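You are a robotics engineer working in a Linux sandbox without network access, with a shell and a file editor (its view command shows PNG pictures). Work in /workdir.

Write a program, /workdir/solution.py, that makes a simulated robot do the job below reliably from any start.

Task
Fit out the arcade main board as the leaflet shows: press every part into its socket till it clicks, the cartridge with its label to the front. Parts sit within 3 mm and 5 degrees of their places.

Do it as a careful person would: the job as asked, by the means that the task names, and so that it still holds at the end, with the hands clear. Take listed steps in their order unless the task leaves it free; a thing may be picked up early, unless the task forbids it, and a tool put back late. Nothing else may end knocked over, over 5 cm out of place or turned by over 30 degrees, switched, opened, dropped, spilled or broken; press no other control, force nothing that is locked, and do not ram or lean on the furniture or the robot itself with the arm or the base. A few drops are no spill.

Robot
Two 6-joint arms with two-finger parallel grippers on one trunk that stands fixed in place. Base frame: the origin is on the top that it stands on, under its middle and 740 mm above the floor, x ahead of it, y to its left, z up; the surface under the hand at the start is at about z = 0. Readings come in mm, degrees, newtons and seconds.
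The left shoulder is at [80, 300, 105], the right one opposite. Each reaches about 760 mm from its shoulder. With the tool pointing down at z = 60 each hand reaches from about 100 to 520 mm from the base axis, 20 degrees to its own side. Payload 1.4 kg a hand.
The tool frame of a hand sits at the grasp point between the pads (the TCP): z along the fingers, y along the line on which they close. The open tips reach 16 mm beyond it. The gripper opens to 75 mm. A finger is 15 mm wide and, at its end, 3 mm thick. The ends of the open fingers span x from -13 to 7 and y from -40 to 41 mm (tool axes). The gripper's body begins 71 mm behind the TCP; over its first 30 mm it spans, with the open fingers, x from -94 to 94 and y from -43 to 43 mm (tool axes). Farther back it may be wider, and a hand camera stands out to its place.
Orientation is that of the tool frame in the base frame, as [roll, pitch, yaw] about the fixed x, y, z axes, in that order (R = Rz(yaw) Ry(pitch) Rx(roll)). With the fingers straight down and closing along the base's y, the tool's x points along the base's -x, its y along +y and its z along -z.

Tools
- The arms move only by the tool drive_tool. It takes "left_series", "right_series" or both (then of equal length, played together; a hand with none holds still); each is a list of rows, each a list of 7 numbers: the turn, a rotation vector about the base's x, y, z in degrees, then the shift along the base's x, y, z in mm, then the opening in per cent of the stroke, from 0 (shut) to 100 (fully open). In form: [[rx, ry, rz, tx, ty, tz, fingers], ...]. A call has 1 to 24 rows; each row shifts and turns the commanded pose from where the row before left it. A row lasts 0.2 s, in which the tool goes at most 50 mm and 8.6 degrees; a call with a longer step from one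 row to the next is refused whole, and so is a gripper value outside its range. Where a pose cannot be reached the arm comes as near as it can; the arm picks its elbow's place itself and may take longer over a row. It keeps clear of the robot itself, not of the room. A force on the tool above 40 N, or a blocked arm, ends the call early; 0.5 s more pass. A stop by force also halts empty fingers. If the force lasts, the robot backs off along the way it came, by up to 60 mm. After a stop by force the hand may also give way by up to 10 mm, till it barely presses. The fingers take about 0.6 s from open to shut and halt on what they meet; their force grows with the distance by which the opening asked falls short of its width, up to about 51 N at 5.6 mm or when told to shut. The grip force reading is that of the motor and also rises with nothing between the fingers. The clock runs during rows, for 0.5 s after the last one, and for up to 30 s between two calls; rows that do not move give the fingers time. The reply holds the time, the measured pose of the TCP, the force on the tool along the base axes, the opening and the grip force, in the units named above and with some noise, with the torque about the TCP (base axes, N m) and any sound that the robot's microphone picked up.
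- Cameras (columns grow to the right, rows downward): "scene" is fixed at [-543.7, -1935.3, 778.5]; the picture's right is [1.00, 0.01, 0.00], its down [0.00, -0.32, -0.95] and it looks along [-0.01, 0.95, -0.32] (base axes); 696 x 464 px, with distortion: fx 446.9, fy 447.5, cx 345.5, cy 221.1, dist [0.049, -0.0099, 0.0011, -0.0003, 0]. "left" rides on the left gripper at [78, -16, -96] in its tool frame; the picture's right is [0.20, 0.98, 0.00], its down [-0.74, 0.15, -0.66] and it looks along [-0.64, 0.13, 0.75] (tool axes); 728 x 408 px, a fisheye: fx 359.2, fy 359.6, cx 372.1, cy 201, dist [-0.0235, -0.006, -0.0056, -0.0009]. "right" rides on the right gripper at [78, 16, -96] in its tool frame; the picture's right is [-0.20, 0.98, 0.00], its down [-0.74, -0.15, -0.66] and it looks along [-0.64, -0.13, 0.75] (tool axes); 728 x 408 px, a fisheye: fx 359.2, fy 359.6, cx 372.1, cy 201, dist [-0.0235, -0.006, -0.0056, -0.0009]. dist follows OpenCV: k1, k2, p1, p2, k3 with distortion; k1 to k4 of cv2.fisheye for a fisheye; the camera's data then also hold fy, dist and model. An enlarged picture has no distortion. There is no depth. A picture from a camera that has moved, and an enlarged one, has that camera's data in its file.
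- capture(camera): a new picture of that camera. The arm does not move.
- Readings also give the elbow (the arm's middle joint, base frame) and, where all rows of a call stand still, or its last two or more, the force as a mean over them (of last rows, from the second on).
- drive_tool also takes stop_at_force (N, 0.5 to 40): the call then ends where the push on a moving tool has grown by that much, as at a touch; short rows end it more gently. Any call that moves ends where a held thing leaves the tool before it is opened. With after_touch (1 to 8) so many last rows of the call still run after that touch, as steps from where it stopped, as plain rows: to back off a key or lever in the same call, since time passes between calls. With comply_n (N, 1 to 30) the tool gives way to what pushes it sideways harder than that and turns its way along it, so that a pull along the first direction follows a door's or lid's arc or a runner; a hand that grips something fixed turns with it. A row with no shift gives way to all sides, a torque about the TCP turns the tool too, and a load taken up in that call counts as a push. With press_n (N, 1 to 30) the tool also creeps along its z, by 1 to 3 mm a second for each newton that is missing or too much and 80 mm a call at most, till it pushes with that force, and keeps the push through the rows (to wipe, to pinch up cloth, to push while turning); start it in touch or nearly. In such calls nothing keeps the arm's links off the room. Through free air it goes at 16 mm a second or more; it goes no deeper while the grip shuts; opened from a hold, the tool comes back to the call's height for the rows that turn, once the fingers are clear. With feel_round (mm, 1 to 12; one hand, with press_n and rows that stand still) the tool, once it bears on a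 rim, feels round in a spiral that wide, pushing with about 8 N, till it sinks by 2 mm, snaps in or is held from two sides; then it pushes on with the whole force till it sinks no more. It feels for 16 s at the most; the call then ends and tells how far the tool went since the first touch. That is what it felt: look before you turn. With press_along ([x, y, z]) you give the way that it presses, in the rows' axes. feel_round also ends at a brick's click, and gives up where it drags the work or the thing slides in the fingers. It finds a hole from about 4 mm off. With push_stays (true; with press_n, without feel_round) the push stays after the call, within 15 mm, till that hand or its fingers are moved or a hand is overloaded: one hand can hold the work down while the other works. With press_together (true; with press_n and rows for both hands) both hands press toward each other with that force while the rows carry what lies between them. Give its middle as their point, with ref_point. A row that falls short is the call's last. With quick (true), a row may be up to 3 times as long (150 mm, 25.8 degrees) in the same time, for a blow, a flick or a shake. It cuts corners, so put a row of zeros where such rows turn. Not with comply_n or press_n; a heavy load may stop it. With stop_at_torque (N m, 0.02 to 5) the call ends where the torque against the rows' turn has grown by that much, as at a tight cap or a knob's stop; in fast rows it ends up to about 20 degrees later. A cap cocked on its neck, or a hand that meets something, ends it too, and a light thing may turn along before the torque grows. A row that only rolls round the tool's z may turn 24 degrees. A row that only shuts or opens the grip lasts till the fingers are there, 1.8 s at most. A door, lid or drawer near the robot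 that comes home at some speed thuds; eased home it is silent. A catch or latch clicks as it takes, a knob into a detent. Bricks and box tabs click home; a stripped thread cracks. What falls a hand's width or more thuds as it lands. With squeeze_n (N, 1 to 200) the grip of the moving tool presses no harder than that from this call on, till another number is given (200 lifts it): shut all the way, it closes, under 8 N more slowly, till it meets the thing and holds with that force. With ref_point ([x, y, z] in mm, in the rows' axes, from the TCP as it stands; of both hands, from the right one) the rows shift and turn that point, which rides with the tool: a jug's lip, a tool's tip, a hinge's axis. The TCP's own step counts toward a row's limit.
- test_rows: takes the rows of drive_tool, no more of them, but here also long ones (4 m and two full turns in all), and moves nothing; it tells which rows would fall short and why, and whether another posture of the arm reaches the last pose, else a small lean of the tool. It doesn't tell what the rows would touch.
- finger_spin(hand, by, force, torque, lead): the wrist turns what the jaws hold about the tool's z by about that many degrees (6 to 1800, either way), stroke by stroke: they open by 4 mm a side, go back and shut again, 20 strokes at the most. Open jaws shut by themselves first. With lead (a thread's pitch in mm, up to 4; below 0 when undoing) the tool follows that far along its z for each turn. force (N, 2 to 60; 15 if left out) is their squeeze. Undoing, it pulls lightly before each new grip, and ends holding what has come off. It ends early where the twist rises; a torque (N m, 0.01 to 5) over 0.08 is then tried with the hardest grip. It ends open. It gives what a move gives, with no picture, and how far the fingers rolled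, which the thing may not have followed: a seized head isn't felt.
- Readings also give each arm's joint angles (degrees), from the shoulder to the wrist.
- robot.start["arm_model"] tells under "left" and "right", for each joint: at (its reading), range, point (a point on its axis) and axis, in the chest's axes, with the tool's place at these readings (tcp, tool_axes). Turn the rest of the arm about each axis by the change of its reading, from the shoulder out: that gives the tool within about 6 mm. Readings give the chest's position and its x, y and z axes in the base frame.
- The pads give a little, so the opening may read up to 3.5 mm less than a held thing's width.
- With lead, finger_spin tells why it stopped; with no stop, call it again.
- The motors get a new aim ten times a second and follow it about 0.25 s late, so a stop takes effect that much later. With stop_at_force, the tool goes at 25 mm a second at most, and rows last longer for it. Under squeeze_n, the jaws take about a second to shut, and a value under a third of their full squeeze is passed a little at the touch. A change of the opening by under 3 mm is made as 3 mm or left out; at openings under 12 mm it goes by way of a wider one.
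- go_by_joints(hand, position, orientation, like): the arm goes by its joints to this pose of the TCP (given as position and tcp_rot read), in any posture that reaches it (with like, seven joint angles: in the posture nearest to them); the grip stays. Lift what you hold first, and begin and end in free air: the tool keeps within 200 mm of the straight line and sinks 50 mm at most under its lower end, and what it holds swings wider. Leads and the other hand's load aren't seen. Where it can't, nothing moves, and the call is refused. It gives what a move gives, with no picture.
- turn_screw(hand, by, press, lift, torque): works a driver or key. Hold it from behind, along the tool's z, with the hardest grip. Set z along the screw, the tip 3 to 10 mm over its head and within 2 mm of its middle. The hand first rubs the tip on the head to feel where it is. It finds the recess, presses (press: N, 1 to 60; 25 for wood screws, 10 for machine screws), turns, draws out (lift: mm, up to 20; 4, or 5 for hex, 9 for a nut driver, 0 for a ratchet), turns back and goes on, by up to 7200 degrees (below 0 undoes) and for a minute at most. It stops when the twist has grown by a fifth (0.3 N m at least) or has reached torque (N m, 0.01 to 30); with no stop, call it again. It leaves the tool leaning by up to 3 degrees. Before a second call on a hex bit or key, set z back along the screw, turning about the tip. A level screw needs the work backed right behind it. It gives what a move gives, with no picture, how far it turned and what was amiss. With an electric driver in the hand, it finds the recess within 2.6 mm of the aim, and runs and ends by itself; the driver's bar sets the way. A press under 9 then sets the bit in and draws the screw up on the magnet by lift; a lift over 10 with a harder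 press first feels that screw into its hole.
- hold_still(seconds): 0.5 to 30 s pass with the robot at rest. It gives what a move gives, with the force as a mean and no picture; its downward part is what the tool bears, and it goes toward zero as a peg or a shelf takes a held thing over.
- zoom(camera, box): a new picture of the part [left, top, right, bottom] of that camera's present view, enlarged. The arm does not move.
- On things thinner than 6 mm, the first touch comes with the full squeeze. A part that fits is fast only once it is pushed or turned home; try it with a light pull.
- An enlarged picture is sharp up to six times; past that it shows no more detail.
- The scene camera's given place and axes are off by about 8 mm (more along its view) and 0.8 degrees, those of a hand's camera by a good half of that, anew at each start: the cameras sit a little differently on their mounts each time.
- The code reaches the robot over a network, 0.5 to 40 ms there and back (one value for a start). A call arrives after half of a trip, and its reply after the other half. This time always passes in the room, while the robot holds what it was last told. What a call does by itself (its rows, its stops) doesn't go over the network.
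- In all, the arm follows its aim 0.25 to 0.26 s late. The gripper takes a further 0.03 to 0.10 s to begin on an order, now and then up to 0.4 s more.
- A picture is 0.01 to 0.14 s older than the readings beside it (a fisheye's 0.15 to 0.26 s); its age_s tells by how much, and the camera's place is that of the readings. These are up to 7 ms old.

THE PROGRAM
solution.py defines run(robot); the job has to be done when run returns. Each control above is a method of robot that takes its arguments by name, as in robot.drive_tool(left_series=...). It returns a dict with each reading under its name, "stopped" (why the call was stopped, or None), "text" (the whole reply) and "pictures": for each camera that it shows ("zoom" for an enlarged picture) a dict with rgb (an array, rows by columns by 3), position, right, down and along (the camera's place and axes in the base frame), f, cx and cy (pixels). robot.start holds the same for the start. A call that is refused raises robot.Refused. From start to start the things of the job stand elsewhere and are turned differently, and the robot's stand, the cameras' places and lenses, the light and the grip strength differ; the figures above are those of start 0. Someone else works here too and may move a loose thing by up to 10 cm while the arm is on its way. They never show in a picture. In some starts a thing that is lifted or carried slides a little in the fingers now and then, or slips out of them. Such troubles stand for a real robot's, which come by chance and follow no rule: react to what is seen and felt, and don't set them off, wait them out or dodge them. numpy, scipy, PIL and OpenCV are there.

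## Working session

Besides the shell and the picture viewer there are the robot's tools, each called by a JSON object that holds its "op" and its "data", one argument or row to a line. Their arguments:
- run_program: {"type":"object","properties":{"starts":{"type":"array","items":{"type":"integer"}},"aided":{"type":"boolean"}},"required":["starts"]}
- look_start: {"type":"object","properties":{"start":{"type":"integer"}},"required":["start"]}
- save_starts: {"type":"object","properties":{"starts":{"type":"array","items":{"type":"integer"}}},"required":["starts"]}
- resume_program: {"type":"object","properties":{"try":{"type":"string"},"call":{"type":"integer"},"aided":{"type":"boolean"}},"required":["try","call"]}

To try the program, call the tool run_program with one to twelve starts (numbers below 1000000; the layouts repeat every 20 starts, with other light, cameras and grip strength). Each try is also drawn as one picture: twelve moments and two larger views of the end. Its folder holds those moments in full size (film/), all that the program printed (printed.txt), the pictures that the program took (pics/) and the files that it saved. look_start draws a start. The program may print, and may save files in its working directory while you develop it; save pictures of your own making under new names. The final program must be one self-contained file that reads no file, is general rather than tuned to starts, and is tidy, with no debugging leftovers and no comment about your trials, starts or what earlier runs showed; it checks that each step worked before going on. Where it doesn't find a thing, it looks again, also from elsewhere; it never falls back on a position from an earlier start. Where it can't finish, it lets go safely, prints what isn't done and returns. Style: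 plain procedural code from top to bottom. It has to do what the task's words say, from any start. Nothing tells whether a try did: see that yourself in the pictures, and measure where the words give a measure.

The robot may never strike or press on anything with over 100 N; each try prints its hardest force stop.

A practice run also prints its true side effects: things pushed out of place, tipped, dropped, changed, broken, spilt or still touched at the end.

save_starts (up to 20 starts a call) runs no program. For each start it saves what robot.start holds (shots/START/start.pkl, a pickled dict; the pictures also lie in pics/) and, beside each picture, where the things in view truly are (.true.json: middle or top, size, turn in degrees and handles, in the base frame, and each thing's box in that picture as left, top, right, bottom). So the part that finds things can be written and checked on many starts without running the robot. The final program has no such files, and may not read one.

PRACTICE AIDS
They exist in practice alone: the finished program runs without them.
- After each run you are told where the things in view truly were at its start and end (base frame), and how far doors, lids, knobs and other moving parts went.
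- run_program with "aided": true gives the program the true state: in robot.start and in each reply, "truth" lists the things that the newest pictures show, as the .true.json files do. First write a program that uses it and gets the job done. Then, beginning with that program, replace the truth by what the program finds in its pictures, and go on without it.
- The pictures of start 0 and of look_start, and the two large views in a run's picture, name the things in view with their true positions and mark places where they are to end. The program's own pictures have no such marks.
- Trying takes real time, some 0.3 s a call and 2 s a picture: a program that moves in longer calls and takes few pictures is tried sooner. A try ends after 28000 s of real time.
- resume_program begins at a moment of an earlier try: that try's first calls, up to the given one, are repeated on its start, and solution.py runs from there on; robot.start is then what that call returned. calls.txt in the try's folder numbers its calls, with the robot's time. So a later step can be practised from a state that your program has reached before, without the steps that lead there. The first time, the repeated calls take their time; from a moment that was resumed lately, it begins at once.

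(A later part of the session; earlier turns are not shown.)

```bash
cd /workdir/src; cat p6_plan.py p9_run.py dev_tail.py
```

```text
# ---------------------------------------------------------------------------------------------
# Choosing grasps

def thickness(kind, quarter):
    return max(2 * KINDS[kind]["half"][1 - quarter % 2], 4)


def grasp(kind, quarter, lean):
    """The tool's pose in the part's frame: turned by quarters, leaned about the pads."""
    pads = shift(0, 0, KINDS[kind]["tips"] + 6) @ turn(2, 90 * quarter) @ turn(1, lean)
    return pads @ shift(0, 0, TIP - 6) @ DOWN


def reach_cost(hand, pose):
    """What speaks against working at this pose: ends of the joints, the trunk near by."""
    spare = min(reach(hand, pose), reach(hand, shift(0, 0, 22) @ pose) + 1)
    near = min(np.hypot(*place(pose, point)[:2]) for point in ((-94, 0, -71), (0, 0, 0), (110, 0, -96)))
    if spare < 3 or near < 75 or not in_bounds(hand, pose):
        return 1000.0
    return 0.3 * max(14 - spare, 0) ** 2 + 0.5 * max(105 - near, 0)


def room_cost(gap):
    return 1000.0 if gap < 0.7 else 3 * max(4 - gap, 0) ** 2


def best_sight(hand, pose, width, solids):
    """With the tool at a pose over the board: which way to look for vias, and how many show there."""
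    camera, vias = pose @ lens_mount(hand), np.c_[VIAS, np.zeros(len(VIAS))]
    seen = place(inverse(camera), vias)
    free = ~hidden(camera[:3, 3], vias, finger_solids(pose, width) + solids, -0.1)
    worth = free * np.clip((230 - seen[:, 2]) / 80, 0, 1) * (seen[:, 2] > 30)
    count, right = max((worth @ (np.abs(seen[:, :2] / seen[:, 2:] - (right, -0.1)) < 0.68).all(1) - abs(right), right)
                       for right in (0, -0.2, 0.2, -0.4, 0.4))
    return right, count


def socket_grasps(name, hand, filled):
    """The grasps that leave room at a socket, as (cost, quarter, lean)."""
    kind, solids, options = SOCKETS[name][0], board_solids(filled), []
    for quarter, lean in itertools.product((0, 2) if "card" in kind else range(4), LEANS):
        pose, width = seat(name) @ grasp(kind, quarter, lean), thickness(kind, quarter)
        cost = room_cost(clearance(place(pose, hand_points(max(width + 7, 13))), solids))
        if cost < 1000:
            vias = best_sight(hand, shift(0, 0, SOCKETS[name][4]) @ pose, width, solids[1:])[1]
            cost += 0.8 * abs(lean) + 0.6 * max(10 - vias, 0) ** 2
            cost += 0 if quarter % 2 == 0 or kind in ("knob", "heat sink") else 10 if width < 30 else 30
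            options.append((cost, quarter, lean))
    return options


def turns_of(kind, step=30):
    """The turns about its upright axis that leave a part the same."""
    return range(0, 360, step) if kind == "knob" else (0,) if "mark" in KINDS[kind] else (0, 180)


def roomiest(at, width, solids, rooms):
    """The cost and the opening at which the hand best fits round a part of this width."""
    openings = [min(max(width + room, 13), STROKE) for room in rooms]
    return min((rooms[0] - room + room_cost(clearance(place(at, hand_points(opening)), solids)), opening)
               for room, opening in zip(rooms, openings))


def near_solids(part):
    middle = place(part["pose"], [middle_of(part["kind"])])
    return [solid for solid in obstacles(part) if clearance(middle, [solid]) < 130]


def standing_options(part, hand):
    """The ways in which a hand can take a standing part, by (hand, quarter, lean).

    The pose in each is the part's, turned about where it looks the same all round.
    """
    kind, options = part["kind"], {}
    solids = near_solids(part) + [box(levelled(part["pose"], 0), (99, 99), -9, part["pose"][2, 3] + 1)]
    for quarter, lean, angle in itertools.product(range(4), LEANS, turns_of(kind)):
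        pose, grip, width = part["pose"] @ turn(2, angle), grasp(kind, quarter, lean), thickness(kind, quarter)
        cost = reach_cost(hand, pose @ grip) + (0 if angle == 0 or kind == "knob" else 25)
        best = options.get((hand, quarter, lean), dict(cost=1000))["cost"]
        if cost < best:
            more, opening = roomiest(pose @ grip, width, solids, (11, 7))
            if cost + more < best:
                options[hand, quarter, lean] = dict(cost=cost + more, pose=pose, first=None,
                                                    take=dict(hand=hand, grip=grip, width=width, opening=opening))
    return options


def low_grasps(part, pose, spots):
    """The ways to take a fallen part from above, as (cost, take), the cheapest first.

    Each spot names the part's axis along which the fingers close and the point between the pads.
    """
    kind, solids, takes = part["kind"], near_solids(part), []
    for (axis, point), sign, lean in itertools.product(spots, (1, -1), (0, -18, 18)):
        across, width = sign * pose[:3, axis], (thickness(kind, 1), thickness(kind, 0), KINDS[kind]["top"])[axis]
        if abs(across[2]) > 0.45:
            continue
        down = (across * across[2] - UP) / np.hypot(*across[:2])
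        at = shift(*place(pose, point))
        at[:3, :3] = np.c_[np.cross(across, down), across, down]
        at = at @ turn(1, lean) @ shift(0, 0, 6 - TIP)
        floor = max(underside(kind, pose), floor_at(at[:2, 3]))
        at = shift(0, 0, max(floor - 0.3 - place(at, hand_points(width + 7))[:, 2].min(), 0)) @ at
        room, opening = roomiest(at, width, solids, (11, 7, 5))
        takes += [(room + 0.8 * abs(lean) + reach_cost(hand, at),
                   dict(hand=hand, grip=inverse(pose) @ at, width=width, opening=opening)) for hand in SIDE]
    return sorted((each for each in takes if each[0] < 1000), key=lambda each: each[0])


def beside(grip, opening, first):
    """The cost of taking a part that the other hand holds, and the grip, raised as far as is best."""
    points, solids = hand_points(opening), carried(first["grip"], hand_solids(first["width"]))
    costs = [4 * rise + room_cost(clearance(place(shift(0, 0, rise) @ grip, points), solids) - 0.5) for rise in (0, 2, 4)]
    return min(costs), shift(0, 0, 2 * np.argmin(costs)) @ grip


def fallen_options(part):
    """The ways in which one hand takes a fallen part near its foot and the other takes it over."""
    kind, options = part["kind"], {}
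    for angle in turns_of(kind, 90):
        pose = part["pose"] @ turn(2, angle)
        for cost, first in low_grasps(part, pose, [(axis, (0, 0, KINDS[kind]["waist"])) for axis in (0, 1)])[:6]:
            hand = OTHER[first["hand"]]
            for quarter, lean in itertools.product(range(4), LEANS):
                width = thickness(kind, quarter)
                opening = min(max(width + 11, 13), STROKE)
                more, grip = beside(grasp(kind, quarter, lean), opening, first)
                if 100 + cost + more < options.get((hand, quarter, lean), dict(cost=1000))["cost"]:
                    options[hand, quarter, lean] = dict(cost=100 + cost + more, pose=pose, first=first,
                                                        take=dict(hand=hand, grip=grip, width=width, opening=opening))
    return options


def pick_options(part):
    hand = side_of(part["kind"])
    if not upright(part["pose"]):
        return fallen_options(part)
    return standing_options(part, hand) or standing_options(part, OTHER[hand])


def best_plan(name, board, filled):
    """The cheapest way to bring a fitting part to a socket with the board at this pose."""
    best = dict(cost=1000.0)
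    for part, hand in itertools.product(known(SOCKETS[name][0]), SIDE):
        if "options" not in part:
            part["options"] = pick_options(part)
        if not any(way[0] == hand for way in part["options"]):
            continue
        key = name, hand, tuple(filled)
        if key not in state["grasps"]:
            state["grasps"][key] = sorted(socket_grasps(name, hand, filled))
        for cost, *way in state["grasps"][key]:
            option = part["options"].get((hand, *way), dict(cost=1000))
            cost += option["cost"] + 30 * state["failed"].count((name, hand, *way))
            if cost < best["cost"]:
                cost += reach_cost(hand, board @ seat(name) @ option["take"]["grip"])
                if cost < best["cost"]:
                    best = dict(option, cost=cost, part=part, way=(name, hand, *way))
    return best


def meeting_place(take, first):
    """A pose of a part in the air at which both hands reach it by their grips, or None."""
    points, best = hand_points(STROKE / 2)[-230::4], (1000.0, None)
    for x, y, z, roll, lean, side in itertools.product((230, 290), (-70, 0, 70), (160, 210), range(-105, 106, 15),
                                                       range(0, 91, 15), range(-60, 61, 15)):
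        pose = facing(take["hand"], x, y, z, roll, lean, side) @ inverse(take["grip"])
        cost = 0.2 * np.hypot(lean, side) + 0.05 * z
        for each, back in itertools.product((take, first), (0, STAND_OFF)):
            if cost < best[0]:
                q, spare = joints(each["hand"], pose @ each["grip"] @ shift(0, 0, -back))
                cost += 1000 if spare < 8 or q[2] < JOINT_LOW[2] + 32 else 0.1 * max(22 - spare, 0) ** 2
        if cost < best[0]:
            hands = np.vstack([place(pose @ each["grip"], points) for each in (take, first)])
            if hands[:, 2].min() > CLEAR_HEIGHT + 10 and 90 < hands[:, 0].min() and hands[:, 0].max() < 400:
                best = cost, pose
    say("   meeting", round(best[0]))  #D
    return best[1]


def free_place(hand, kind, pose, grips):
    """A pose on the bare bench, tilted as this one, at which a hand reaches a part by all these grips.

    An upright part is turned as nearly like the board as can be.
    """
    rest = shift(*-place(pose, middle_of(kind))[:2], -underside(kind, pose)) @ pose
    solids = obstacles() + ROBOT + [box(tray, TRAY_HALF, 0, 9) for tray in state["trays"].values()]
    ends = [state["trays"][side][1, 3] for side in ("right", "left")]
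    best = 1000.0, None
    for x, y in itertools.product(range(130, 381, 25), np.arange(*ends, 25)):
        cost = 4 * max(55 - clearance(np.array([(x, y, 4.0)]), solids), 0)
        for yaw in range(0, 360, 20) if cost < min(best[0], 130) else ():
            goal = level(x, y, 0, yaw) @ rest
            total = cost + sum(reach_cost(hand, goal @ grip) for grip in grips)
            total += 0.05 * np.linalg.norm((goal - pose)[:2, 3])
            total += 0.3 * abs(wrap(heading(goal) - heading(state["board"]))) * upright(pose)
            if total < best[0]:
                best = total, goal
    return best[1]


# ---------------------------------------------------------------------------------------------
# Sliding the board to where the arms reach its sockets

def board_room(board):
    """How far the board at this pose stays from the trays, the loose parts and the robot."""
    rim = [(x, y, -14) for x in np.linspace(-128, 128, 17) for y in np.linspace(-88, 88, 12)]
    solids = [box(tray, TRAY_HALF, 0, 20) for tray in state["trays"].values()]
    solids += [part_solid(part["kind"], part["pose"]) for part in state["parts"]
               if floor_at(part["pose"][:2, 3]) == 0]
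    return clearance(place(board, rim), solids + ROBOT)


def free_way(board, goal):
    """Tells whether the board can slide straight to a goal without coming nearer to things."""
    room = board_room(board)
    return all(board_room(moved(board, share * difference(goal, board))) > min(12, room - 1 + 6 * share)
               for share in (1.0, 0.75, 0.5, 0.25))


def better_place(names):
    """A pose of the board that suits these sockets, above all the first, better; or None."""
    board = state["board"]

    def cost(pose):
        plans = [best_plan(name, pose, state["filled"] + names[:i])["cost"] for i, name in enumerate(names)]
        same = [side_of(SOCKETS[name][0]) == side_of(SOCKETS[names[0]][0]) for name in names]
        return plans[0] + sum(min(each, 150 if near else 60) for each, near in zip(plans[1:], same[1:]))

    best = cost(board) - 40, None
    for x, y in itertools.product(range(210, 331, 20), range(-140, 141, 20)):
        goal = level(x, y, PCB_TOP, heading(board))
        if free_way(board, goal):
            total = cost(goal) + 0.05 * np.linalg.norm((goal - board)[:2, 3])
            if total < best[0]:
                best = total, goal
    return best[1]


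def board_grip(goal):
    """The hand and the pose, in the board's frame, to slide the board by the CPU's frame."""
    board, best = state["board"], (1000.0, None, None)
    way = (goal - board)[:3, 3] / np.linalg.norm((goal - board)[:3, 3])
    solids = board_solids(state["filled"])[2:]
    for hand, quarter, lean in itertools.product(SIDE, range(4), range(-30, 31, 10)):
        height = 0.6 + 5.6 * abs(np.sin(np.radians(lean)))
        grip = shift(*SOCKETS["CPU"][1:3], height) @ turn(2, 90 * quarter) @ turn(1, lean) @ shift(0, 0, TIP) @ DOWN
        poses = [board @ grip, moved(board, difference(goal, board) / 2) @ grip, goal @ grip]
        cost = abs(lean) + 15 * abs(way @ poses[0][:3, 1]) + max(reach_cost(hand, pose) for pose in poses)
        if cost < best[0]:
            spare = min(joints(hand, strained(hand, reading_for(hand, pose), pose[:3, 3], 13 * way))[1]
                        for pose in poses)
            cost += 0.5 * max(4 - spare, 0) ** 2 + room_cost(clearance(place(grip, hand_points(54)), solids))
            if cost < best[0]:
                best = cost, hand, grip
    say("   board grip", round(best[0]), best[1])  #D
    return best[1:]


def look_at_board(hand):
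    """Finds the board's pose anew from where the hand is; gives it as seen, or None."""
    solids = board_solids(state["filled"])[1:]
    right = best_sight(hand, inverse(state["board"]) @ tool(hand), grip_width(hand), solids)[0]
    picture = zoom(hand, right, -0.15, 0.7)
    board = see_board(picture)
    keep(picture, "board", board=board)  #D
    if board is not None:
        state["board"] = levelled(board, PCB_TOP)
    return board


def slide_board(goal):
    """Takes the board by the CPU's frame and slides it; tells whether it got there."""
    hand, grip = board_grip(goal)
    if hand is None:
        return False
    use(hand)
    start = state["board"]
    fly(hand, eased(hand, shift(0, 0, 32) @ start @ grip), 54)
    for height in (8, 8, 0):
        board = look_at_board(hand)
        if board is None or np.linalg.norm((board - start)[:2, 3]) > 15:
            return False
        (settle if height else glide)(hand, shift(0, 0, height) @ board @ grip)
    down, held = np.array([0, 0, -2.0]), command_for(hand, board @ grip)
    drive(hand, [strained(hand, held, held[:3, 3], down)], 5)
    set_opening(hand, 0)
    start, pull, twist, share = tool(hand), np.zeros(3), 0.0, 0.0
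    way = np.r_[(goal @ grip - start)[:2, 3], 0]
    length = np.linalg.norm(way)
    for _ in range(int(length / 12) + 9):
        lag = np.r_[(start - tool(hand))[:2, 3], 0] + share * way
        if abs(grip_width(hand) - 45) > 4 or share == 1 and lag @ way < 4 * length:
            break
        pull = pull + 0.15 * lag if share else 6 * way / length
        pull *= min(1, 20 / np.linalg.norm(pull))
        twist = float(np.clip(twist + 0.03 * difference(start, tool(hand))[2], -0.3, 0.3))
        share = min(share + (14 if np.linalg.norm(lag) < 12 else 4) / length, 1)
        command = command_for(hand, shift(*share * way) @ start)
        if not drive(hand, [strained(hand, command, place(command, (0, 0, TIP)), pull + down, twist)], 7):
            break
    say("    slide %.2f" % share, lag.round(1), pull.round(1), round(twist, 2), difference(start, tool(hand)).round(1), grip_width(hand))  #D
    glide(hand, moved(tool(hand), np.r_[difference(start, tool(hand))[:2], 0, 0, 0, 0]), 10)
    set_opening(hand, 54)
    state["board"] = shift(*(tool(hand) - start)[:2, 3], 0) @ state["board"]
    state["slid"] = state["slid"] + (tool(hand) - start)[:2, 3]
    state["spell"] += 1
    glide(hand, eased(hand, shift(0, 0, 45) @ tool(hand)))
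    return look_at_board(hand) is not None and np.linalg.norm((state["board"] - goal)[:2, 3]) < 15


# ---------------------------------------------------------------------------------------------
# The job

def get_bearings():
    """Finds board, trays and parts; tells whether all that the work needs is known."""
    park("right")
    for hand in (*SIDE, *SIDE):
        if not state["calibrated"][hand] and find_board(hand):
            calibrate(hand)
    if not all(state["calibrated"].values()):
        return False
    return all(survey(side) for side in reversed(SIDE))


def plan_for(name, look_ahead):
    """A plan for a socket, after sliding the board if that is needed or worth it; or None."""
    for attempt in range(3):
        for part in state["parts"]:
            part.pop("options", None)
        plan = best_plan(name, state["board"], state["filled"])
        if plan["cost"] < 1000 and (attempt or not look_ahead):
            break
        goal = better_place(list(SOCKETS)[list(SOCKETS).index(name):])
        if goal is None:
            break
        before = state["board"]  #D
        if not slide_board(goal):
            find_board(state["busy"])
        say("SLIDE", before[:2, 3].round(), goal[:2, 3], state["board"][:2, 3].round(), round(heading(state["board"])))  #D
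    say(name, round(plan["cost"]), plan.get("way"), "FIRST" * bool(plan.get("first")), "call", len(state["robot"].log))  #D
    return plan if plan["cost"] < 1000 else None


def carry_out(plan, name, sure):
    """Takes a part as planned, by way of the other hand if it lies, and presses it home."""
    part, take, first = plan["part"], plan["take"], plan["first"]
    meeting = first and meeting_place(take, first)
    if first and meeting is None:
        state["failed"] += [plan["way"]] * 30
        return False
    part["pose"] = plan["pose"]
    if not (pick(part, first or take, sure) and (not first or hand_over(first, take, meeting))
            and insert(name, take["hand"])):
        return False
    state["filled"].append(name)
    let_go(take["hand"])
    return True


def fit_socket(name):
    """Gets a part into a socket, in several attempts if need be."""
    kind, state["phantoms"] = SOCKETS[name][0], []
    for attempt in range(8):
        if not known(kind) and not hunt(kind):
            return
        if not any(upright(part["pose"]) or "inspected" in part for part in known(kind)) and not inspect(known(kind)[0]):
            continue
        plan = plan_for(name, name in ("CPU", "USB") and attempt == 0)
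        if plan is None:
            # The part can't be taken as it rests: it is moved, or else what hems it in.
            spot = known(kind)[0]["pose"][:3, 3]
            near = sorted(state["parts"], key=lambda part: np.linalg.norm(part["pose"][:3, 3] - spot))[:3]
            find_again(next((part for part in near if lay_anew(part)), near[0]))
        elif carry_out(plan, name, 1.0 if attempt == 0 and not plan["first"] else 0.8):
            return
        else:
            say("  FAILED", name); print("FAILED", name, "held", [h for h in SIDE if state["held"][h]], "call", len(state["robot"].log))  #D
            state["failed"].append(plan["way"])
            find_again(plan["part"])


def return_board():
    """Slides the board back by as much as the robot has slid it."""
    for _ in range(3):
        goals = [shift(*-share * state["slid"], 0) @ state["board"] for share in (1.0, 0.9, 0.8, 0.7, 0.6)]
        goals = [goal for goal in goals if free_way(state["board"], goal)]
        if np.linalg.norm(state["slid"]) < 25 or not goals:
            return
        if not slide_board(goals[0]):
            find_board(state["busy"])
        say("RETURN", goals[0][:2, 3].round(), state["board"][:2, 3].round(), round(heading(state["board"])), state["slid"].round())  #D


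def run(robot):
    state.clear()
    state.update(robot=robot, reply=robot.start, board=None, slid=np.zeros(2), views=[], spell=0, tips={},
                 trays={}, parts=[], filled=[], failed=[], lost={}, phantoms=[], grasps={}, busy=None, clicked=False)
    for key, value in dict(opening=STROKE, errors=ERROR_MEAN, calibrated=False, held=None, slack=np.zeros(6)).items():
        state[key] = dict.fromkeys(SIDE, value)
    state["command"] = {hand: reading(hand) for hand in SIDE}
    state["mount"] = {hand: given_mount(hand, robot.start["pictures"][hand]) for hand in SIDE}
    try:
        if get_bearings():
            for name in SOCKETS:
                fit_socket(name)
            return_board()
    except Exception as trouble:
        traceback.print_exc()  #D
        print("Broke off:", repr(trouble))
    empty_hands()
    for hand in SIDE:
        park(hand)
    missing = [f"{kind} in {name}" for name, (kind, *_) in SOCKETS.items() if name not in state["filled"]]
    print("Not done: " + ", ".join(missing) if missing else "All parts have clicked home.")


import pickle, traceback
DEBUG = 1
KEPT, TALLY, SAID = [], [], []
def say(*a): SAID.append(' '.join(map(str, a)))
def keep(picture, tag, **more):
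    KEPT.append(dict({k: v for k, v in picture.items() if k not in ('rgb', 'maps')}, tag=tag, **{'n': COUNT[0], **more}))
    say('      [%d]' % (len(KEPT) - 1), tag)
COUNT = [0]
class Recorder:
    def __init__(s, robot): s.robot = robot; s.start = robot.start; s.log = []; s.Refused = robot.Refused; s.states = {}
    def __getattr__(s, name):
        def call(**kw):
            r = getattr(s.robot, name)(**kw)
            slim = dict(r); slim['pictures'] = {c: {k: v for k, v in p.items() if k != 'rgb'} for c, p in r.get('pictures', {}).items()}
            COUNT[0] += len(slim['pictures'])
            s.log.append((name, kw, slim)); return r
        return call
main = globals().get('test', run)
def snapshot():
    return pickle.dumps({k: v for k, v in state.items() if k not in ('robot', 'reply', 'edges')})
_fit_socket = fit_socket
def fit_socket(name):
    state['robot'].states[name] = len(state['robot'].log), snapshot()
    _fit_socket(name)
def run(robot):
    np.set_printoptions(suppress=True, linewidth=200)
    rec = Recorder(robot); KEPT.clear(); TALLY.clear(); SAID.clear(); COUNT[0] = 0
    try: main(rec)
    finally:
        print('pecks', ' '.join('%s:%d/%d%s' % (n, a, f, '' if c else '-') for n, a, f, c in TALLY if a or not c), '| slips', sum('SLIP' in l for l in SAID), 'stops', sum('DRIVE' in l for l in SAID), 'calls', len(rec.log), 'pics', COUNT[0])
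        open('debug.txt', 'w').write('\n'.join(SAID) + '\n')
        start = dict(robot.start); start['pictures'] = {c: {k: v for k, v in p.items() if k != 'rgb'} for c, p in start.get('pictures', {}).items()}
        pickle.dump(dict(start=start, log=rec.log, kept=KEPT, states=rec.states, state={k: v for k, v in state.items() if k not in ('robot', 'reply')}), open('log.pkl', 'wb'))
```

```bash
cd /workdir/src; cat p7_work.py
```

```text
# ---------------------------------------------------------------------------------------------
# Picking a part up

def close_look(hand, kind, pose, margin):
    corners = place(pose, part_corners(kind))
    return zoom_on(hand, np.vstack([corners + margin * step for step in (*np.eye(3), *-np.eye(3))]))


def see_resting(hand, part, spread):
    """Measures a resting part anew from where the hand is; gives the likeness as a share of a sure one."""
    kind, pose = part["kind"], part["pose"]
    picture = close_look(hand, kind, pose, 2 * spread + 3)
    others = [part_solid(other["kind"], other["pose"]) for other in state["parts"] if other is not part]
    loose = (0.1, 0.1, 0.25, spread, spread, 0.1) if upright(pose) else (0.6, 0.6, 0.8, spread, spread, 0.15)
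    starts = [pose @ shift(x, 0, 0) for x in ((0, -2.5, 2.5) if "card" in kind and spread > 1 else (0,))]
    pose, match = max((fit_part([picture], kind, start, about_middle(kind, start), loose, (1.2, 0.6, 0.3)[spread < 1.5:],
                                lowest=sunk_in(kind, pose), solids=others) for start in starts), key=lambda fit: fit[1])
    keep(picture, "standing", kind=kind, pose=pose, match=match)  #D
    say("    standing %.2f" % match, difference(pose, part["pose"]).round(1), "z %.1f" % pose[2, 3])  #D
    part["pose"] = pose
    return match / KINDS[kind]["sure"]


def see_offered(hand, part, spread):
    """Measures a part that the other hand holds out, in all the pictures taken on the way to it."""
    kind, pose = part["kind"], part["pose"]
    part["pictures"].append(close_look(hand, kind, pose, 2 * spread + 3))
    fingers = finger_solids(pose @ inverse(part["in hand"]), grip_width(OTHER[hand]))
    pose, match = fit_part(part["pictures"][-3:], kind, pose, pose @ shift(*middle_of(kind)),
                           (0.4 * spread,) * 3 + (spread,) * 3, (3, 2, 1.2, 0.6, 0.3)[3 * (spread < 3):], solids=fingers)
    keep(part["pictures"][-1], "offered", kind=kind, pose=pose, match=match)  #D
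    say("    offered %.2f" % match, difference(inverse(tool(hand)) @ pose, inverse(tool(hand)) @ part["pose"]).round(1))  #D
    part["pose"] = pose
    return match / KINDS[kind]["sure"]


def holding(hand):
    return state["held"][hand] is not None and abs(grip_width(hand) - state["held"][hand]["width"]) < 2


def see_held(hand):
    """Measures how the part sits in the fingers; tells whether it is there."""
    if not holding(hand):
        return False
    part = state["held"][hand]
    kind, pads = part["kind"], tool(hand) @ shift(0, 0, TIP - 6)
    pose = tool(hand) @ part["in hand"]
    picture = close_look(hand, kind, pose, 5)
    still = fit_part([picture], kind, pose, pads, (0.15, 0.3, 0.15, 0.3, 0.45, 0.05), (0.4, 0.2))
    slipped = fit_part([picture], kind, pose, pads, (0.15, 4, 0.15, 1.0, 0.45, 2.5), (1.0, 0.6, 0.4, 0.2))
    pose, match = slipped if slipped[1] > still[1] + 0.08 else still
    keep(picture, "held", kind=kind, pose=pose, match=match)  #D
    say("    held", *["%.2f %s" % (f[1], difference(inverse(pads) @ f[0], inverse(pads) @ tool(hand) @ part["in hand"]).round(1)) for f in (still, slipped)], "SLIP" * int(match != still[1]), grip_width(hand))  #D
    part["in hand"] = inverse(tool(hand)) @ pose
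    return match > 0.45 * KINDS[kind]["sure"]


def squared(in_hand, grip):
    """A part's pose in the tool's frame once the fingers have centred it and laid it flat."""
    axis = in_hand[:3, np.abs(in_hand[1, :3]).argmax()]
    spin = np.degrees(np.cross(axis * np.sign(axis[1]), (0, 1, 0)))
    middle = place(in_hand @ grip, (0, 0, TIP - 6))
    return shift(middle[0], 0, middle[2]) @ nudge(np.r_[spin, 0, 0, 0]) @ shift(*-middle) @ in_hand


def close_on(part, take, target, see):
    """Brings the open fingers round a part and shuts them; tells whether they hold it.

    target() gives the tool's pose for the grip, and see() measures the part anew.
    """
    hand = take["hand"]
    for _ in range(4):
        if not (jiggle(hand, command_for(hand, target()), 4, stay=3) and see(hand, part, 0.8) > 0.55):
            return False
        miss = place(inverse(tool(hand)), target()[:3, 3])
        say("    miss", miss.round(1))  #D
        if miss[2] > 5:
            return False
        if np.all(np.abs(miss) < (2.2, 1.3, 2.0 if upright(part["pose"]) else 1.2)):
            break
        state["slack"][hand] = state["slack"][hand] + 0.7 * (joints(hand, target())[0] - joints(hand, tool(hand))[0])
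    in_hand = squared(inverse(tool(hand)) @ part["pose"], take["grip"])
    set_opening(hand, 0)
    if abs(grip_width(hand) - take["width"] + 1) > 2.5:
        say("    bad width", grip_width(hand))  #D
        set_opening(hand, take["opening"])
        return False
    state["held"][hand] = {"kind": part["kind"], "in hand": in_hand, "width": grip_width(hand), "home": part["pose"]}
    return True


def pick(part, take, sure):
    """Takes a resting part up, if the first look at it is this sure; tells whether the hand holds it."""
    hand, grip, kind = take["hand"], take["grip"], part["kind"]
    use(hand)

    def target(height=0.0):
        pose = part["pose"]
        if upright(pose):
            middle = place(pose, (0, 0, KINDS[kind]["tips"] + 6))
            pose = level(*middle[:2], pose[2, 3], heading(pose))
        return eased(hand, shift(0, 0, height) @ pose @ grip, 1.0)

    over = max(place(part["pose"], part_corners(kind))[:, 2].max(), 14) - place(target(), (0, 0, TIP))[2] + 8
    if not (fly(hand, overhead(hand, target(over)), take["opening"]) and see_resting(hand, part, 3.0) > sure
            and settle(hand, target(over)) and see_resting(hand, part, 1.5) > 0.6
            and close_on(part, take, target, see_resting)):
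        return False
    forget(part)
    up = eased(hand, shift(0, 0, 18) @ tool(hand), 1.0)
    jiggle(hand, command_for(hand, up), 1.6, twist=0.8)
    say("    lifted", difference(tool(hand), up).round(1), state["reply"][hand + "_contact_force"])  #D
    return see_held(hand)


def hand_over(first, take, meeting):
    """Passes a held part to the other hand, which takes it by its top; tells whether that holds it."""
    giver, hand, grip, back = first["hand"], take["hand"], take["grip"], shift(0, 0, -STAND_OFF)
    if not (fly(giver, meeting @ first["grip"] @ back) and fly(hand, meeting @ grip @ back, take["opening"])
            and settle(giver, meeting @ first["grip"]) and see_held(giver)):
        park(hand)
        return False
    part = dict(state["held"][giver], pose=tool(giver) @ state["held"][giver]["in hand"], pictures=[])
    grip = beside(grip, take["opening"], dict(first, grip=inverse(part["in hand"])))[1]
    over = KINDS[part["kind"]]["top"] - KINDS[part["kind"]]["tips"] + 6
    near = all(settle(hand, part["pose"] @ shift(0, 0, over + height) @ grip) and see_offered(hand, part, spread) > 0.6
               for height, spread in ((35, 7.0), (14, 2.5), (0, 1.5)))
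    taken = near and close_on(part, take, lambda: part["pose"] @ grip, see_offered)
    leaving = giver if taken else hand
    if taken:
        state["held"][hand]["home"], state["held"][giver] = None, None
        set_opening(giver, max(grip_width(giver) + 9, 13))
    jiggle(leaving, command_for(leaving, tool(leaving) @ shift(0, 0, -25)), 4, stay=0)
    glide(leaving, tool(leaving) @ shift(0, 0, 25 - STAND_OFF), 30)
    park(leaving)
    state["busy"] = OTHER[leaving]
    return taken and see_held(hand)


# ---------------------------------------------------------------------------------------------
# Pressing a part home

def tool_for(hand, pose):
    """The tool's pose that puts the held part at a pose."""
    return pose @ inverse(state["held"][hand]["in hand"])


def held_from(hand, pose):
    """Where the held part's foot is in the frame of a pose."""
    return (inverse(pose) @ tool(hand) @ state["held"][hand]["in hand"])[:3, 3]


def press(hand, pose, force, sway=0.0):
    """Pushes the held part straight down with a force, as it stands at a pose.

    With sway, a sideways force then goes round twice and works the part down a socket's lead-in.
    """
    command = command_for(hand, tool_for(hand, pose))
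    foot = (command @ state["held"][hand]["in hand"])[:3, 3]
    if not jiggle(hand, strained(hand, command, foot, (0, 0, -force)), 6):
        return False
    sizes = np.interp(range(19), (0, 4, 13, 18), (0, sway, sway, 0))
    return not sway or drive(hand, [strained(hand, command, foot, turn(2, 45 * i)[:3, :3] @ (size, 0, -force))
                                    for i, size in enumerate(sizes)])


def approach(name, hand):
    """Brings the held part low over its socket; tells whether it got there."""
    part, height = state["held"][hand], SOCKETS[name][4] - SOCKETS[name][3] + 17
    for _ in range(4):
        before = state["board"]
        if not fly(hand, overhead(hand, tool_for(hand, before @ seat(name)))) or not holding(hand):
            return False
        if look_at_board(hand) is None and not find_board(hand):
            return False
        if np.linalg.norm((state["board"] - before)[:2, 3]) < 12:
            before = state["board"]
            if not see_held(hand) or reach(hand, tool_for(hand, before @ seat(name))) < 0.5:
                return False
            if not settle(hand, eased(hand, tool_for(hand, before @ seat(name) @ shift(0, 0, height)), 1.0)):
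                return False
            if look_at_board(hand) is not None and np.linalg.norm((state["board"] - before)[:2, 3]) < 8:
                return True
    return False


def hover(hand, name, spot):
    """Holds the part at a spot in the frame of its seat; gives that frame, or None."""
    place_of = state["board"] @ seat(name)
    for _ in range(4):
        if not settle(hand, tool_for(hand, place_of @ shift(*spot))) or not holding(hand):
            return None
        board = look_at_board(hand)
        if board is None or np.linalg.norm((board @ seat(name) - place_of)[:3, 3]) > 8:
            return None
        place_of = board @ seat(name)
        miss = held_from(hand, place_of) - spot
        say("    hover", miss.round(1))  #D
        if np.abs(miss[:2]).max() < 0.7:
            break
    return place_of if np.abs(miss).max() < 3 else None


def push_home(name, hand, place_of, hopeful):
    """Lowers the part and presses it; gives how far it had sunk into the socket under a light push."""
    model, depth = KINDS[SOCKETS[name][0]], SOCKETS[name][4] - SOCKETS[name][3]

    def now():
        return place_of @ shift(0, 0, np.clip(held_from(hand, place_of)[2], 0, depth + 3))

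    jiggle(hand, command_for(hand, tool_for(hand, place_of @ shift(0, 0, depth - 4))), 1.3, stay=1)
    say("    down", held_from(hand, place_of).round(1), state["reply"][hand + "_contact_force"])  #D
    going = state["clicked"] or press(hand, now(), 3) and press(hand, now(), 5, sway=3.0)
    sunk = depth - held_from(hand, place_of)[2]
    say("    push 6", held_from(hand, place_of).round(1), "of", depth, state["reply"][hand + "_contact_force"])  #D
    force = 6  #D
    if going and (sunk > model["free"] or hopeful):
        for force in range(12, model["push"] + 1, 5):
            if state["clicked"] or not press(hand, now(), force):
                break
            say("    push", force, held_from(hand, place_of).round(1), "of", depth, state["reply"][hand + "_contact_force"])  #D
    press(hand, place_of @ shift(*held_from(hand, place_of)), 1)
    TALLY.append((name, sum(t[0] == name for t in TALLY), force, bool(state["clicked"])))  #D
    return sunk


def insert(name, hand):
    """Brings the held part over its socket and presses it home; tells whether it clicked."""
    part, depth = state["held"][hand], SOCKETS[name][4] - SOCKETS[name][3]
    place_of = None
    for attempt, (along, across) in enumerate(SEARCH):
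        if place_of is None and not approach(name, hand) or not see_held(hand):
            return False
        offset = inverse(part["in hand"])[:2, :2] @ (along, across)
        place_of = hover(hand, name, (*offset, depth + 3))
        if place_of is None:
            continue
        state["clicked"] = False
        sunk = push_home(name, hand, place_of @ shift(*offset, 0), attempt % 3 == 1)
        if DEBUG > 1 or not state["clicked"]:  #D
            look_at_board(hand); keep(close_look(hand, part["kind"], tool(hand) @ part["in hand"], 5), "seated" if state["clicked"] else "touch", kind=part["kind"], pose=tool(hand) @ part["in hand"], name=name)  #D
        say("    rest", held_from(hand, place_of).round(1), "attempt", attempt, "CLICK" * int(state["clicked"]))  #D
        if state["clicked"]:
            return True
        # A picture leaves open how far off the part is along the line of sight; the rim tells.
        ray = (part["in hand"] - lens_mount(hand))[:3, 3]
        error = np.clip(0.8 * (1.2 - sunk), -2, 2.5) / -(tool(hand)[2, :3] @ ray)
        part["in hand"] = shift(*error * ray) @ part["in hand"]
        jiggle(hand, command_for(hand, tool_for(hand, place_of @ shift(*offset, depth + 6))), 2.5, twist=0.8)
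    return False


# Where the part is tried next, along and across the fingers, as long as it meets the socket's rim.
SEARCH = ((0, 0), (0, 0), (0, 0), (1.5, 0), (-1.5, 0), (0, 0), (0, 1.5), (0, -1.5), (3, 0), (-3, 0))


def let_go(hand):
    state["held"][hand] = None
    set_opening(hand, max(grip_width(hand) + 8, 13))
    jiggle(hand, command_for(hand, eased(hand, shift(0, 0, 32) @ tool(hand), 1.0)), 6, stay=0)


def put_down(hand, pose):
    """Sets the held part down at a pose and lets go of it."""
    if pose is not None and holding(hand) and fly(hand, eased(hand, shift(0, 0, 14) @ tool_for(hand, pose), 1.0)):
        jiggle(hand, command_for(hand, tool_for(hand, pose)), 1.5, twist=0.8)
        sunk = (tool(hand) @ state["held"][hand]["in hand"] - pose)[2, 3]
        press(hand, shift(0, 0, max(sunk, 0)) @ pose, 2, sway=1.2 * upright(pose))
    let_go(hand)


def empty_hands():
    """Sets down what the hands still hold, and notes where it has left them."""
    for hand in SIDE:
        part = state["held"][hand]
        if part:
            home = part["home"]
            if home is None and holding(hand):
                home = free_place(hand, part["kind"], levelled(tool(hand), 0), [inverse(part["in hand"])])
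            use(hand)
            put_down(hand, home)
            state["lost"][part["kind"]] = tool(hand)[:3, 3]


def lay_anew(part):
    """Takes a part up any way it can, bound for a free place and a handier turn; tells whether it tried."""
    kind, pose, model = part["kind"], part["pose"], KINDS[part["kind"]]
    spots = [(axis, (0, 0, share * model["top"])) for axis in (0, 1) for share in (0.45, 0.7)]
    spots += [(2, (share * model["half"][0], 0, model["top"] / 2)) for share in (0, -0.4, 0.4)]
    proper = shift(*place(pose, (0, 0, model["waist"]))) @ turn(2, heading(pose @ turn(1, 90))) @ DOWN
    for _, take in low_grasps(part, pose, spots)[:4]:
        goal = free_place(take["hand"], kind, pose, [take["grip"], inverse(pose) @ proper][:2 - upright(pose)])
        if goal is not None:
            say("  LAY ANEW", take["hand"], goal[:3, 3].round())  #D
            if pick(part, take, 0.7):
                state["held"][take["hand"]]["home"] = goal
            return True
    return False


def find_again(part):
    """Sets down what the hands still hold, and looks for the part where it was left or last seen."""
    kind = part["kind"]
    forget(part)
    state["lost"][kind] = place(part["pose"], middle_of(kind))
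    empty_hands()
    look_for(kind, state["lost"][kind], 90)
```

```bash
cd /workdir/src; cat p1_geom.py
```

```text
# ---------------------------------------------------------------------------------------------
# Poses

def turn(axis, angle):
    """The pose turned by an angle about axis 0, 1 or 2."""
    c, s = np.cos(np.radians(angle)), np.sin(np.radians(angle))
    i, j = (axis + 1) % 3, (axis + 2) % 3
    pose = np.eye(4)
    pose[i, i], pose[i, j], pose[j, i], pose[j, j] = c, -s, s, c
    return pose


def shift(x, y, z):
    pose = np.eye(4)
    pose[:3, 3] = x, y, z
    return pose


def nudge(step):
    """The pose of a rotation vector and a shift, given as six numbers."""
    pose = shift(*step[3:6])
    pose[:3, :3] = cv2.Rodrigues(np.radians(np.asarray(step[:3], float)))[0]
    return pose


def inverse(pose):
    back = np.eye(4)
    back[:3, :3] = pose[:3, :3].T
    back[:3, 3] = -pose[:3, :3].T @ pose[:3, 3]
    return back


def place(pose, points):
    return np.asarray(points, float) @ pose[:3, :3].T + pose[:3, 3]


def difference(target, pose):
    """Rotation vector and shift, in the common axes, that lead from a pose to a target."""
    spin = Rotation.from_matrix(target[:3, :3] @ pose[:3, :3].T).as_rotvec(degrees=True)
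    return np.r_[spin, target[:3, 3] - pose[:3, 3]]


def moved(pose, step):
    """The pose after a step as difference() gives it."""
    result = pose.copy()
    result[:3, :3] = nudge(step)[:3, :3] @ pose[:3, :3]
    result[:3, 3] += step[3:]
    return result


def heading(pose):
    return np.degrees(np.arctan2(pose[1, 0], pose[0, 0]))


def wrap(angle):
    return (angle + 180.0) % 360.0 - 180.0


def level(x, y, z, yaw):
    return shift(x, y, z) @ turn(2, yaw)


DOWN = turn(1, 180.0)
UP = np.array([0, 0, 1.0])


# ---------------------------------------------------------------------------------------------
# The arms: ideal chain, and the errors between what the motors read and what is true

def chain(hand, q):
    """The tool's pose at these joint angles, and the frames of the joints."""
    frames = [shift(60, 300 * SIDE[hand], 0) @ turn(2, q[0])]
    for link, axis, angle in (((20, 0, 105), 1, q[1]), ((0, 0, 264), 1, q[2]),
                              ((245, 0, 60), 1, q[3]), ((0, 0, -73.9), 0, q[4]),
                              ((0, 0, 0), 2, q[5])):
        joint = turn(axis, angle)
        joint[:3, 3] = link
        frames.append(frames[-1] @ joint)
    return frames[-1] @ shift(-44, 0, -166.4) @ DOWN, frames


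def joints(hand, pose):
    """Joint angles for a tool pose, and about how many degrees they keep from their ends."""
    wrist = pose[:3, 3] - 44 * pose[:3, 0] - 166.4 * pose[:3, 2] - (60, 300 * SIDE[hand], 105)
    swing = np.arctan2(wrist[1], wrist[0])
    axes = turn(2, -np.degrees(swing))[:3, :3] @ pose[:3, :3]
    pitch = np.arctan2(axes[2, 2], axes[0, 2])
    out = np.hypot(wrist[0], wrist[1]) - 20 - 73.9 * np.cos(pitch)
    up = wrist[2] - 73.9 * np.sin(pitch)
    span = np.hypot(out, up)
    upper = np.arctan2(up, out) + np.arccos(np.clip((6071 + span ** 2) / (528 * span), -1, 1))
    fore = np.arctan2(up - 264 * np.sin(upper), out - 264 * np.cos(upper)) - np.arctan2(60, 245)
    ahead = np.array([np.sin(pitch), 0, -np.cos(pitch)])
    roll = np.arctan2(ahead @ axes[:, 1], ahead @ axes[:, 0])
    q = np.degrees([swing, np.pi / 2 - upper, upper - fore - np.pi / 2, fore - pitch - np.pi / 2,
                    np.arcsin(np.clip(axes[1, 2], -1, 1)), roll])
    return q, min((q - JOINT_LOW).min(), (JOINT_HIGH - q).min(), (510 - span) / 2)


def posture(hand, reading):
    """Joint angles, ideal pose and the torques of the arm's weight at joints 2 to 5."""
    q = joints(hand, reading)[0]
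    ideal, frames = chain(hand, q)
    at = [frame[:3, 3] for frame in frames]
    masses = [(1, 1.0, (at[1] + at[2]) / 2), (2, 1.0, (at[2] + at[3]) / 2), (2, 0.5, at[3]),
              (4, 0.5, at[4]), (4, 0.7, at[4] + 85 * ideal[:3, 2])]
    load = np.zeros(4)
    for j, axis in ((1, 1), (2, 1), (3, 1), (4, 0)):
        lever = sum(mass * (point - at[j]) for link, mass, point in masses if link >= j)
        load[j - 1] = 0.00981 * (lever[0] * frames[j][1, axis] - lever[1] * frames[j][0, axis])
    return q, ideal, load


def arm_error(hand, stance, errors):
    """The motion that takes a pose as read to the true one, in a posture."""
    q, ideal, load = stance
    bent = q + errors[:6]
    bent[1:5] += errors[6:10] * load
    foot = shift(60, 300 * SIDE[hand], 0)
    lean = foot @ nudge(np.r_[errors[10:12], 0, errors[12:15]]) @ inverse(foot)
    return lean @ chain(hand, bent)[0] @ inverse(ideal)


def reading(hand):
    reply = state["reply"]
    pose = shift(*reply[hand + "_position"])
    pose[:3, :3] = Rotation.from_euler("xyz", reply[hand + "_tcp_rot"], degrees=True).as_matrix()
    return pose


def truly(hand, read):
    return arm_error(hand, posture(hand, read), state["errors"][hand]) @ read


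def tool(hand):
    """Where the tool truly is."""
    return truly(hand, reading(hand))


def reading_for(hand, pose):
    """What the motors must read for the tool to be truly at this pose."""
    read = pose
    for _ in range(3):
        read = inverse(arm_error(hand, posture(hand, read), state["errors"][hand])) @ pose
    return read


def reach(hand, pose):
    """Degrees to spare at a true pose; below zero it is out of reach."""
    q, spare = joints(hand, pose)
    if spare < -12 or spare > 25:
        return spare
    return joints(hand, reading_for(hand, pose))[1]


def bent(hand, pose, change):
    """The pose after a small change of the joint angles."""
    q = joints(hand, pose)[0]
    return moved(pose, difference(chain(hand, q + change)[0], chain(hand, q)[0]))


def strained(hand, read, point, force, twist=0.0):
    """The command that makes the soft joints, at this reading, exert a force through a point."""
    frames = chain(hand, joints(hand, read)[0])[1]
    axes = np.array([frame[:3, axis] for frame, axis in zip(frames, (2, 1, 1, 1, 0, 2))])
    moments = np.cross(point - np.array([frame[:3, 3] for frame in frames]), force) / 1000
    torques = (axes * (moments + (0, 0, twist))).sum(1)
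    return bent(hand, read, torques * JOINT_GIVE)


def eased(hand, pose, spare=4.0):
    """The pose, leaned about the TCP no more than it takes to bring it within reach."""
    out = np.degrees(np.arctan2(pose[1, 3] - 300 * SIDE[hand], pose[0, 3] - 60))
    axis, leaned = -turn(2, out)[:3, 1], pose
    for lean in range(0, 46, 3):
        leaned = moved(pose, np.r_[lean * axis, 0, 0, 0])
        q = joints(hand, leaned)[0]
        if q[3] < JOINT_HIGH[3] - spare and q[2] > JOINT_LOW[2] + 28:
            break
    return leaned


# ---------------------------------------------------------------------------------------------
# Moving

def drive(hand, commands, length=30.0, **options):
    """Leads the commanded pose through a list of poses; tells whether it got to the end."""
    opening = float(np.clip(100 * state["opening"][hand] / STROKE, 0, 100))
    pose, steps = state["command"][hand], []
    for command in commands:
        step = difference(command, pose)
        for left in range(int(max(np.linalg.norm(step[3:]) / length, np.linalg.norm(step[:3]) / 7.5)) + 1, 0, -1):
            # The robot rounds its rows; doing so here keeps both on the same pose.
            step = difference(command, pose) / left
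            steps.append(np.r_[step[:3].round(2), step[3:].round(1)])
            pose = moved(pose, steps[-1])
    for first in range(0, len(steps), 24):
        rows = [[*map(float, step), opening] for step in steps[first:first + 24]]
        reply = state["robot"].drive_tool(**{hand + "_series": rows}, **options)
        state["reply"] = reply
        state["clicked"] |= any(line.startswith("heard") and ("snap" in line or "click" in line)
                                for line in reply["text"].splitlines())
        for line in reply["text"].splitlines():  #D
            if line.startswith("heard"): say("      ", line)  #D
        if reply["stopped"] or "out of reach" in reply["text"]:
            # A stop ends a push; an arm that only falls short keeps it up.
            push, pose = reply[hand + "_contact_force"][2], bent(hand, reading(hand), state["slack"][hand])
            pushing = push > 5 and not reply["stopped"]
            state["command"][hand] = strained(hand, pose, pose[:3, 3], (0, 0, -push)) if pushing else pose
            say("   DRIVE", [l for l in reply["text"].splitlines() if not l.startswith(("left_", "right_", "clock", "chest"))])  #D
            return False
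    state["command"][hand] = pose
    return True


def command_for(hand, pose):
    """The command that brings the tool to rest at a true pose."""
    return bent(hand, reading_for(hand, pose), state["slack"][hand])


def sweep(hand, start, end):
    """Poses between two others, evenly spaced in the joints and never sagging."""
    first, last = joints(hand, start)[0], joints(hand, end)[0]
    count = int(max(np.abs(last - first).max() / 6, np.linalg.norm((end - start)[:3, 3]) / 25)) + 1
    poses = []
    for share in np.arange(1, count) / count:
        pose = chain(hand, first + (last - first) * share)[0]
        pose[2, 3] = max(pose[2, 3], start[2, 3] + (end - start)[2, 3] * share)
        poses.append(eased(hand, pose, 1.0))
    return poses


def settle(hand, pose, by_way_of=()):
    """Brings the tool to rest at a true pose near by, or at the end of a list of commands.

    A last small shake frees the joints from their friction, so that they stop in one place.
    """
    end = command_for(hand, pose)
    if not drive(hand, [*by_way_of, end, *(bent(hand, end, size * STICTION) for size in SHAKE), end]):
        return False
    slack = joints(hand, end)[0] - joints(hand, reading(hand))[0]
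    if np.abs(slack).max() > 3:
        say("   DRIVE astray", slack.round(1))  #D
        state["command"][hand], state["slack"][hand] = reading(hand), np.zeros(6)
        return False
    state["slack"][hand] = 0.35 * state["slack"][hand] + 0.65 * slack
    return True


def jiggle(hand, end, length, twist=0.0, stay=2):
    """Leads the command straight to another with a quiver that keeps joints and parts from sticking."""
    start = state["command"][hand]
    step, quiver = difference(end, start), STICTION + (0, 0, 0, 0, 0, twist)
    count = int(np.linalg.norm(step[3:]) / length) + 1
    return drive(hand, [bent(hand, moved(start, step * min((i + 1) / count, 1)), (-1) ** i * quiver)
                        for i in range(count + stay)] + [end])


def glide(hand, pose, length=15.0):
    """Moves the tool along a straight line to a true pose."""
    return drive(hand, [command_for(hand, pose)], length)


def set_opening(hand, width):
    state["opening"][hand] = width
    return drive(hand, [state["command"][hand]] * 3)


def grip_width(hand):
    return state["reply"][hand + "_grip_width"]


def facing(hand, x, y, z, roll=0.0, lean=0.0, side=0.0):
    """Tool pose whose heading is counted from the line out of the arm's foot."""
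    out = np.degrees(np.arctan2(y - 300 * SIDE[hand], x - 60))
    return shift(x, y, z) @ turn(2, out) @ turn(1, -lean) @ turn(0, side) @ turn(2, roll) @ DOWN


def overhead(hand, pose):
    """The reachable pose over another at which fingers and load clear everything."""
    points = [(x, y, TIP) for x in (-6, 6) for y in (-40, 40)] + [(-95, 0, -55)]
    if state["held"][hand]:
        points += list(place(state["held"][hand]["in hand"], part_corners(state["held"][hand]["kind"])))
    above = eased(hand, pose)
    for _ in range(3):
        rise = above[2, 3] - pose[2, 3] + max(CLEAR_HEIGHT - place(above, points)[:, 2].min(), 0)
        above = eased(hand, shift(0, 0, rise) @ pose)
    return above


def fly(hand, pose, opening=None):
    """Goes up, across and down to a true pose; the fingers take a new opening at the top."""
    here = tool(hand)
    if opening is not None and opening > state["opening"][hand] and here[2, 3] < CLEAR_HEIGHT:
        if not drive(hand, [command_for(hand, overhead(hand, here))]):
            return False
    if opening is not None:
        state["opening"][hand] = opening
    start, end = overhead(hand, here), overhead(hand, pose)
    way = [start, *sweep(hand, start, end), end] if np.abs(difference(pose, here)).max() > 12 else []
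    if end[2, 3] > pose[2, 3] + 30 and way:
        way.append(eased(hand, shift(0, 0, 25) @ pose))
    return settle(hand, pose, [command_for(hand, each) for each in way])


def park(hand):
    return any(fly(hand, eased(hand, facing(hand, PARK[0], PARK[1] * SIDE[hand], 170), 6.0)) for _ in range(2))


def in_bounds(hand, pose):
    """Tells whether a hand at this pose keeps off the feet of both arms and the parked other hand."""
    spot = pose[:2, 3] * (1, SIDE[hand])
    return all(np.linalg.norm(spot - centre) > radius
               for centre, radius in (((60, 300), 120), ((60, -300), 190), ((PARK[0], -PARK[1]), 215)))
```

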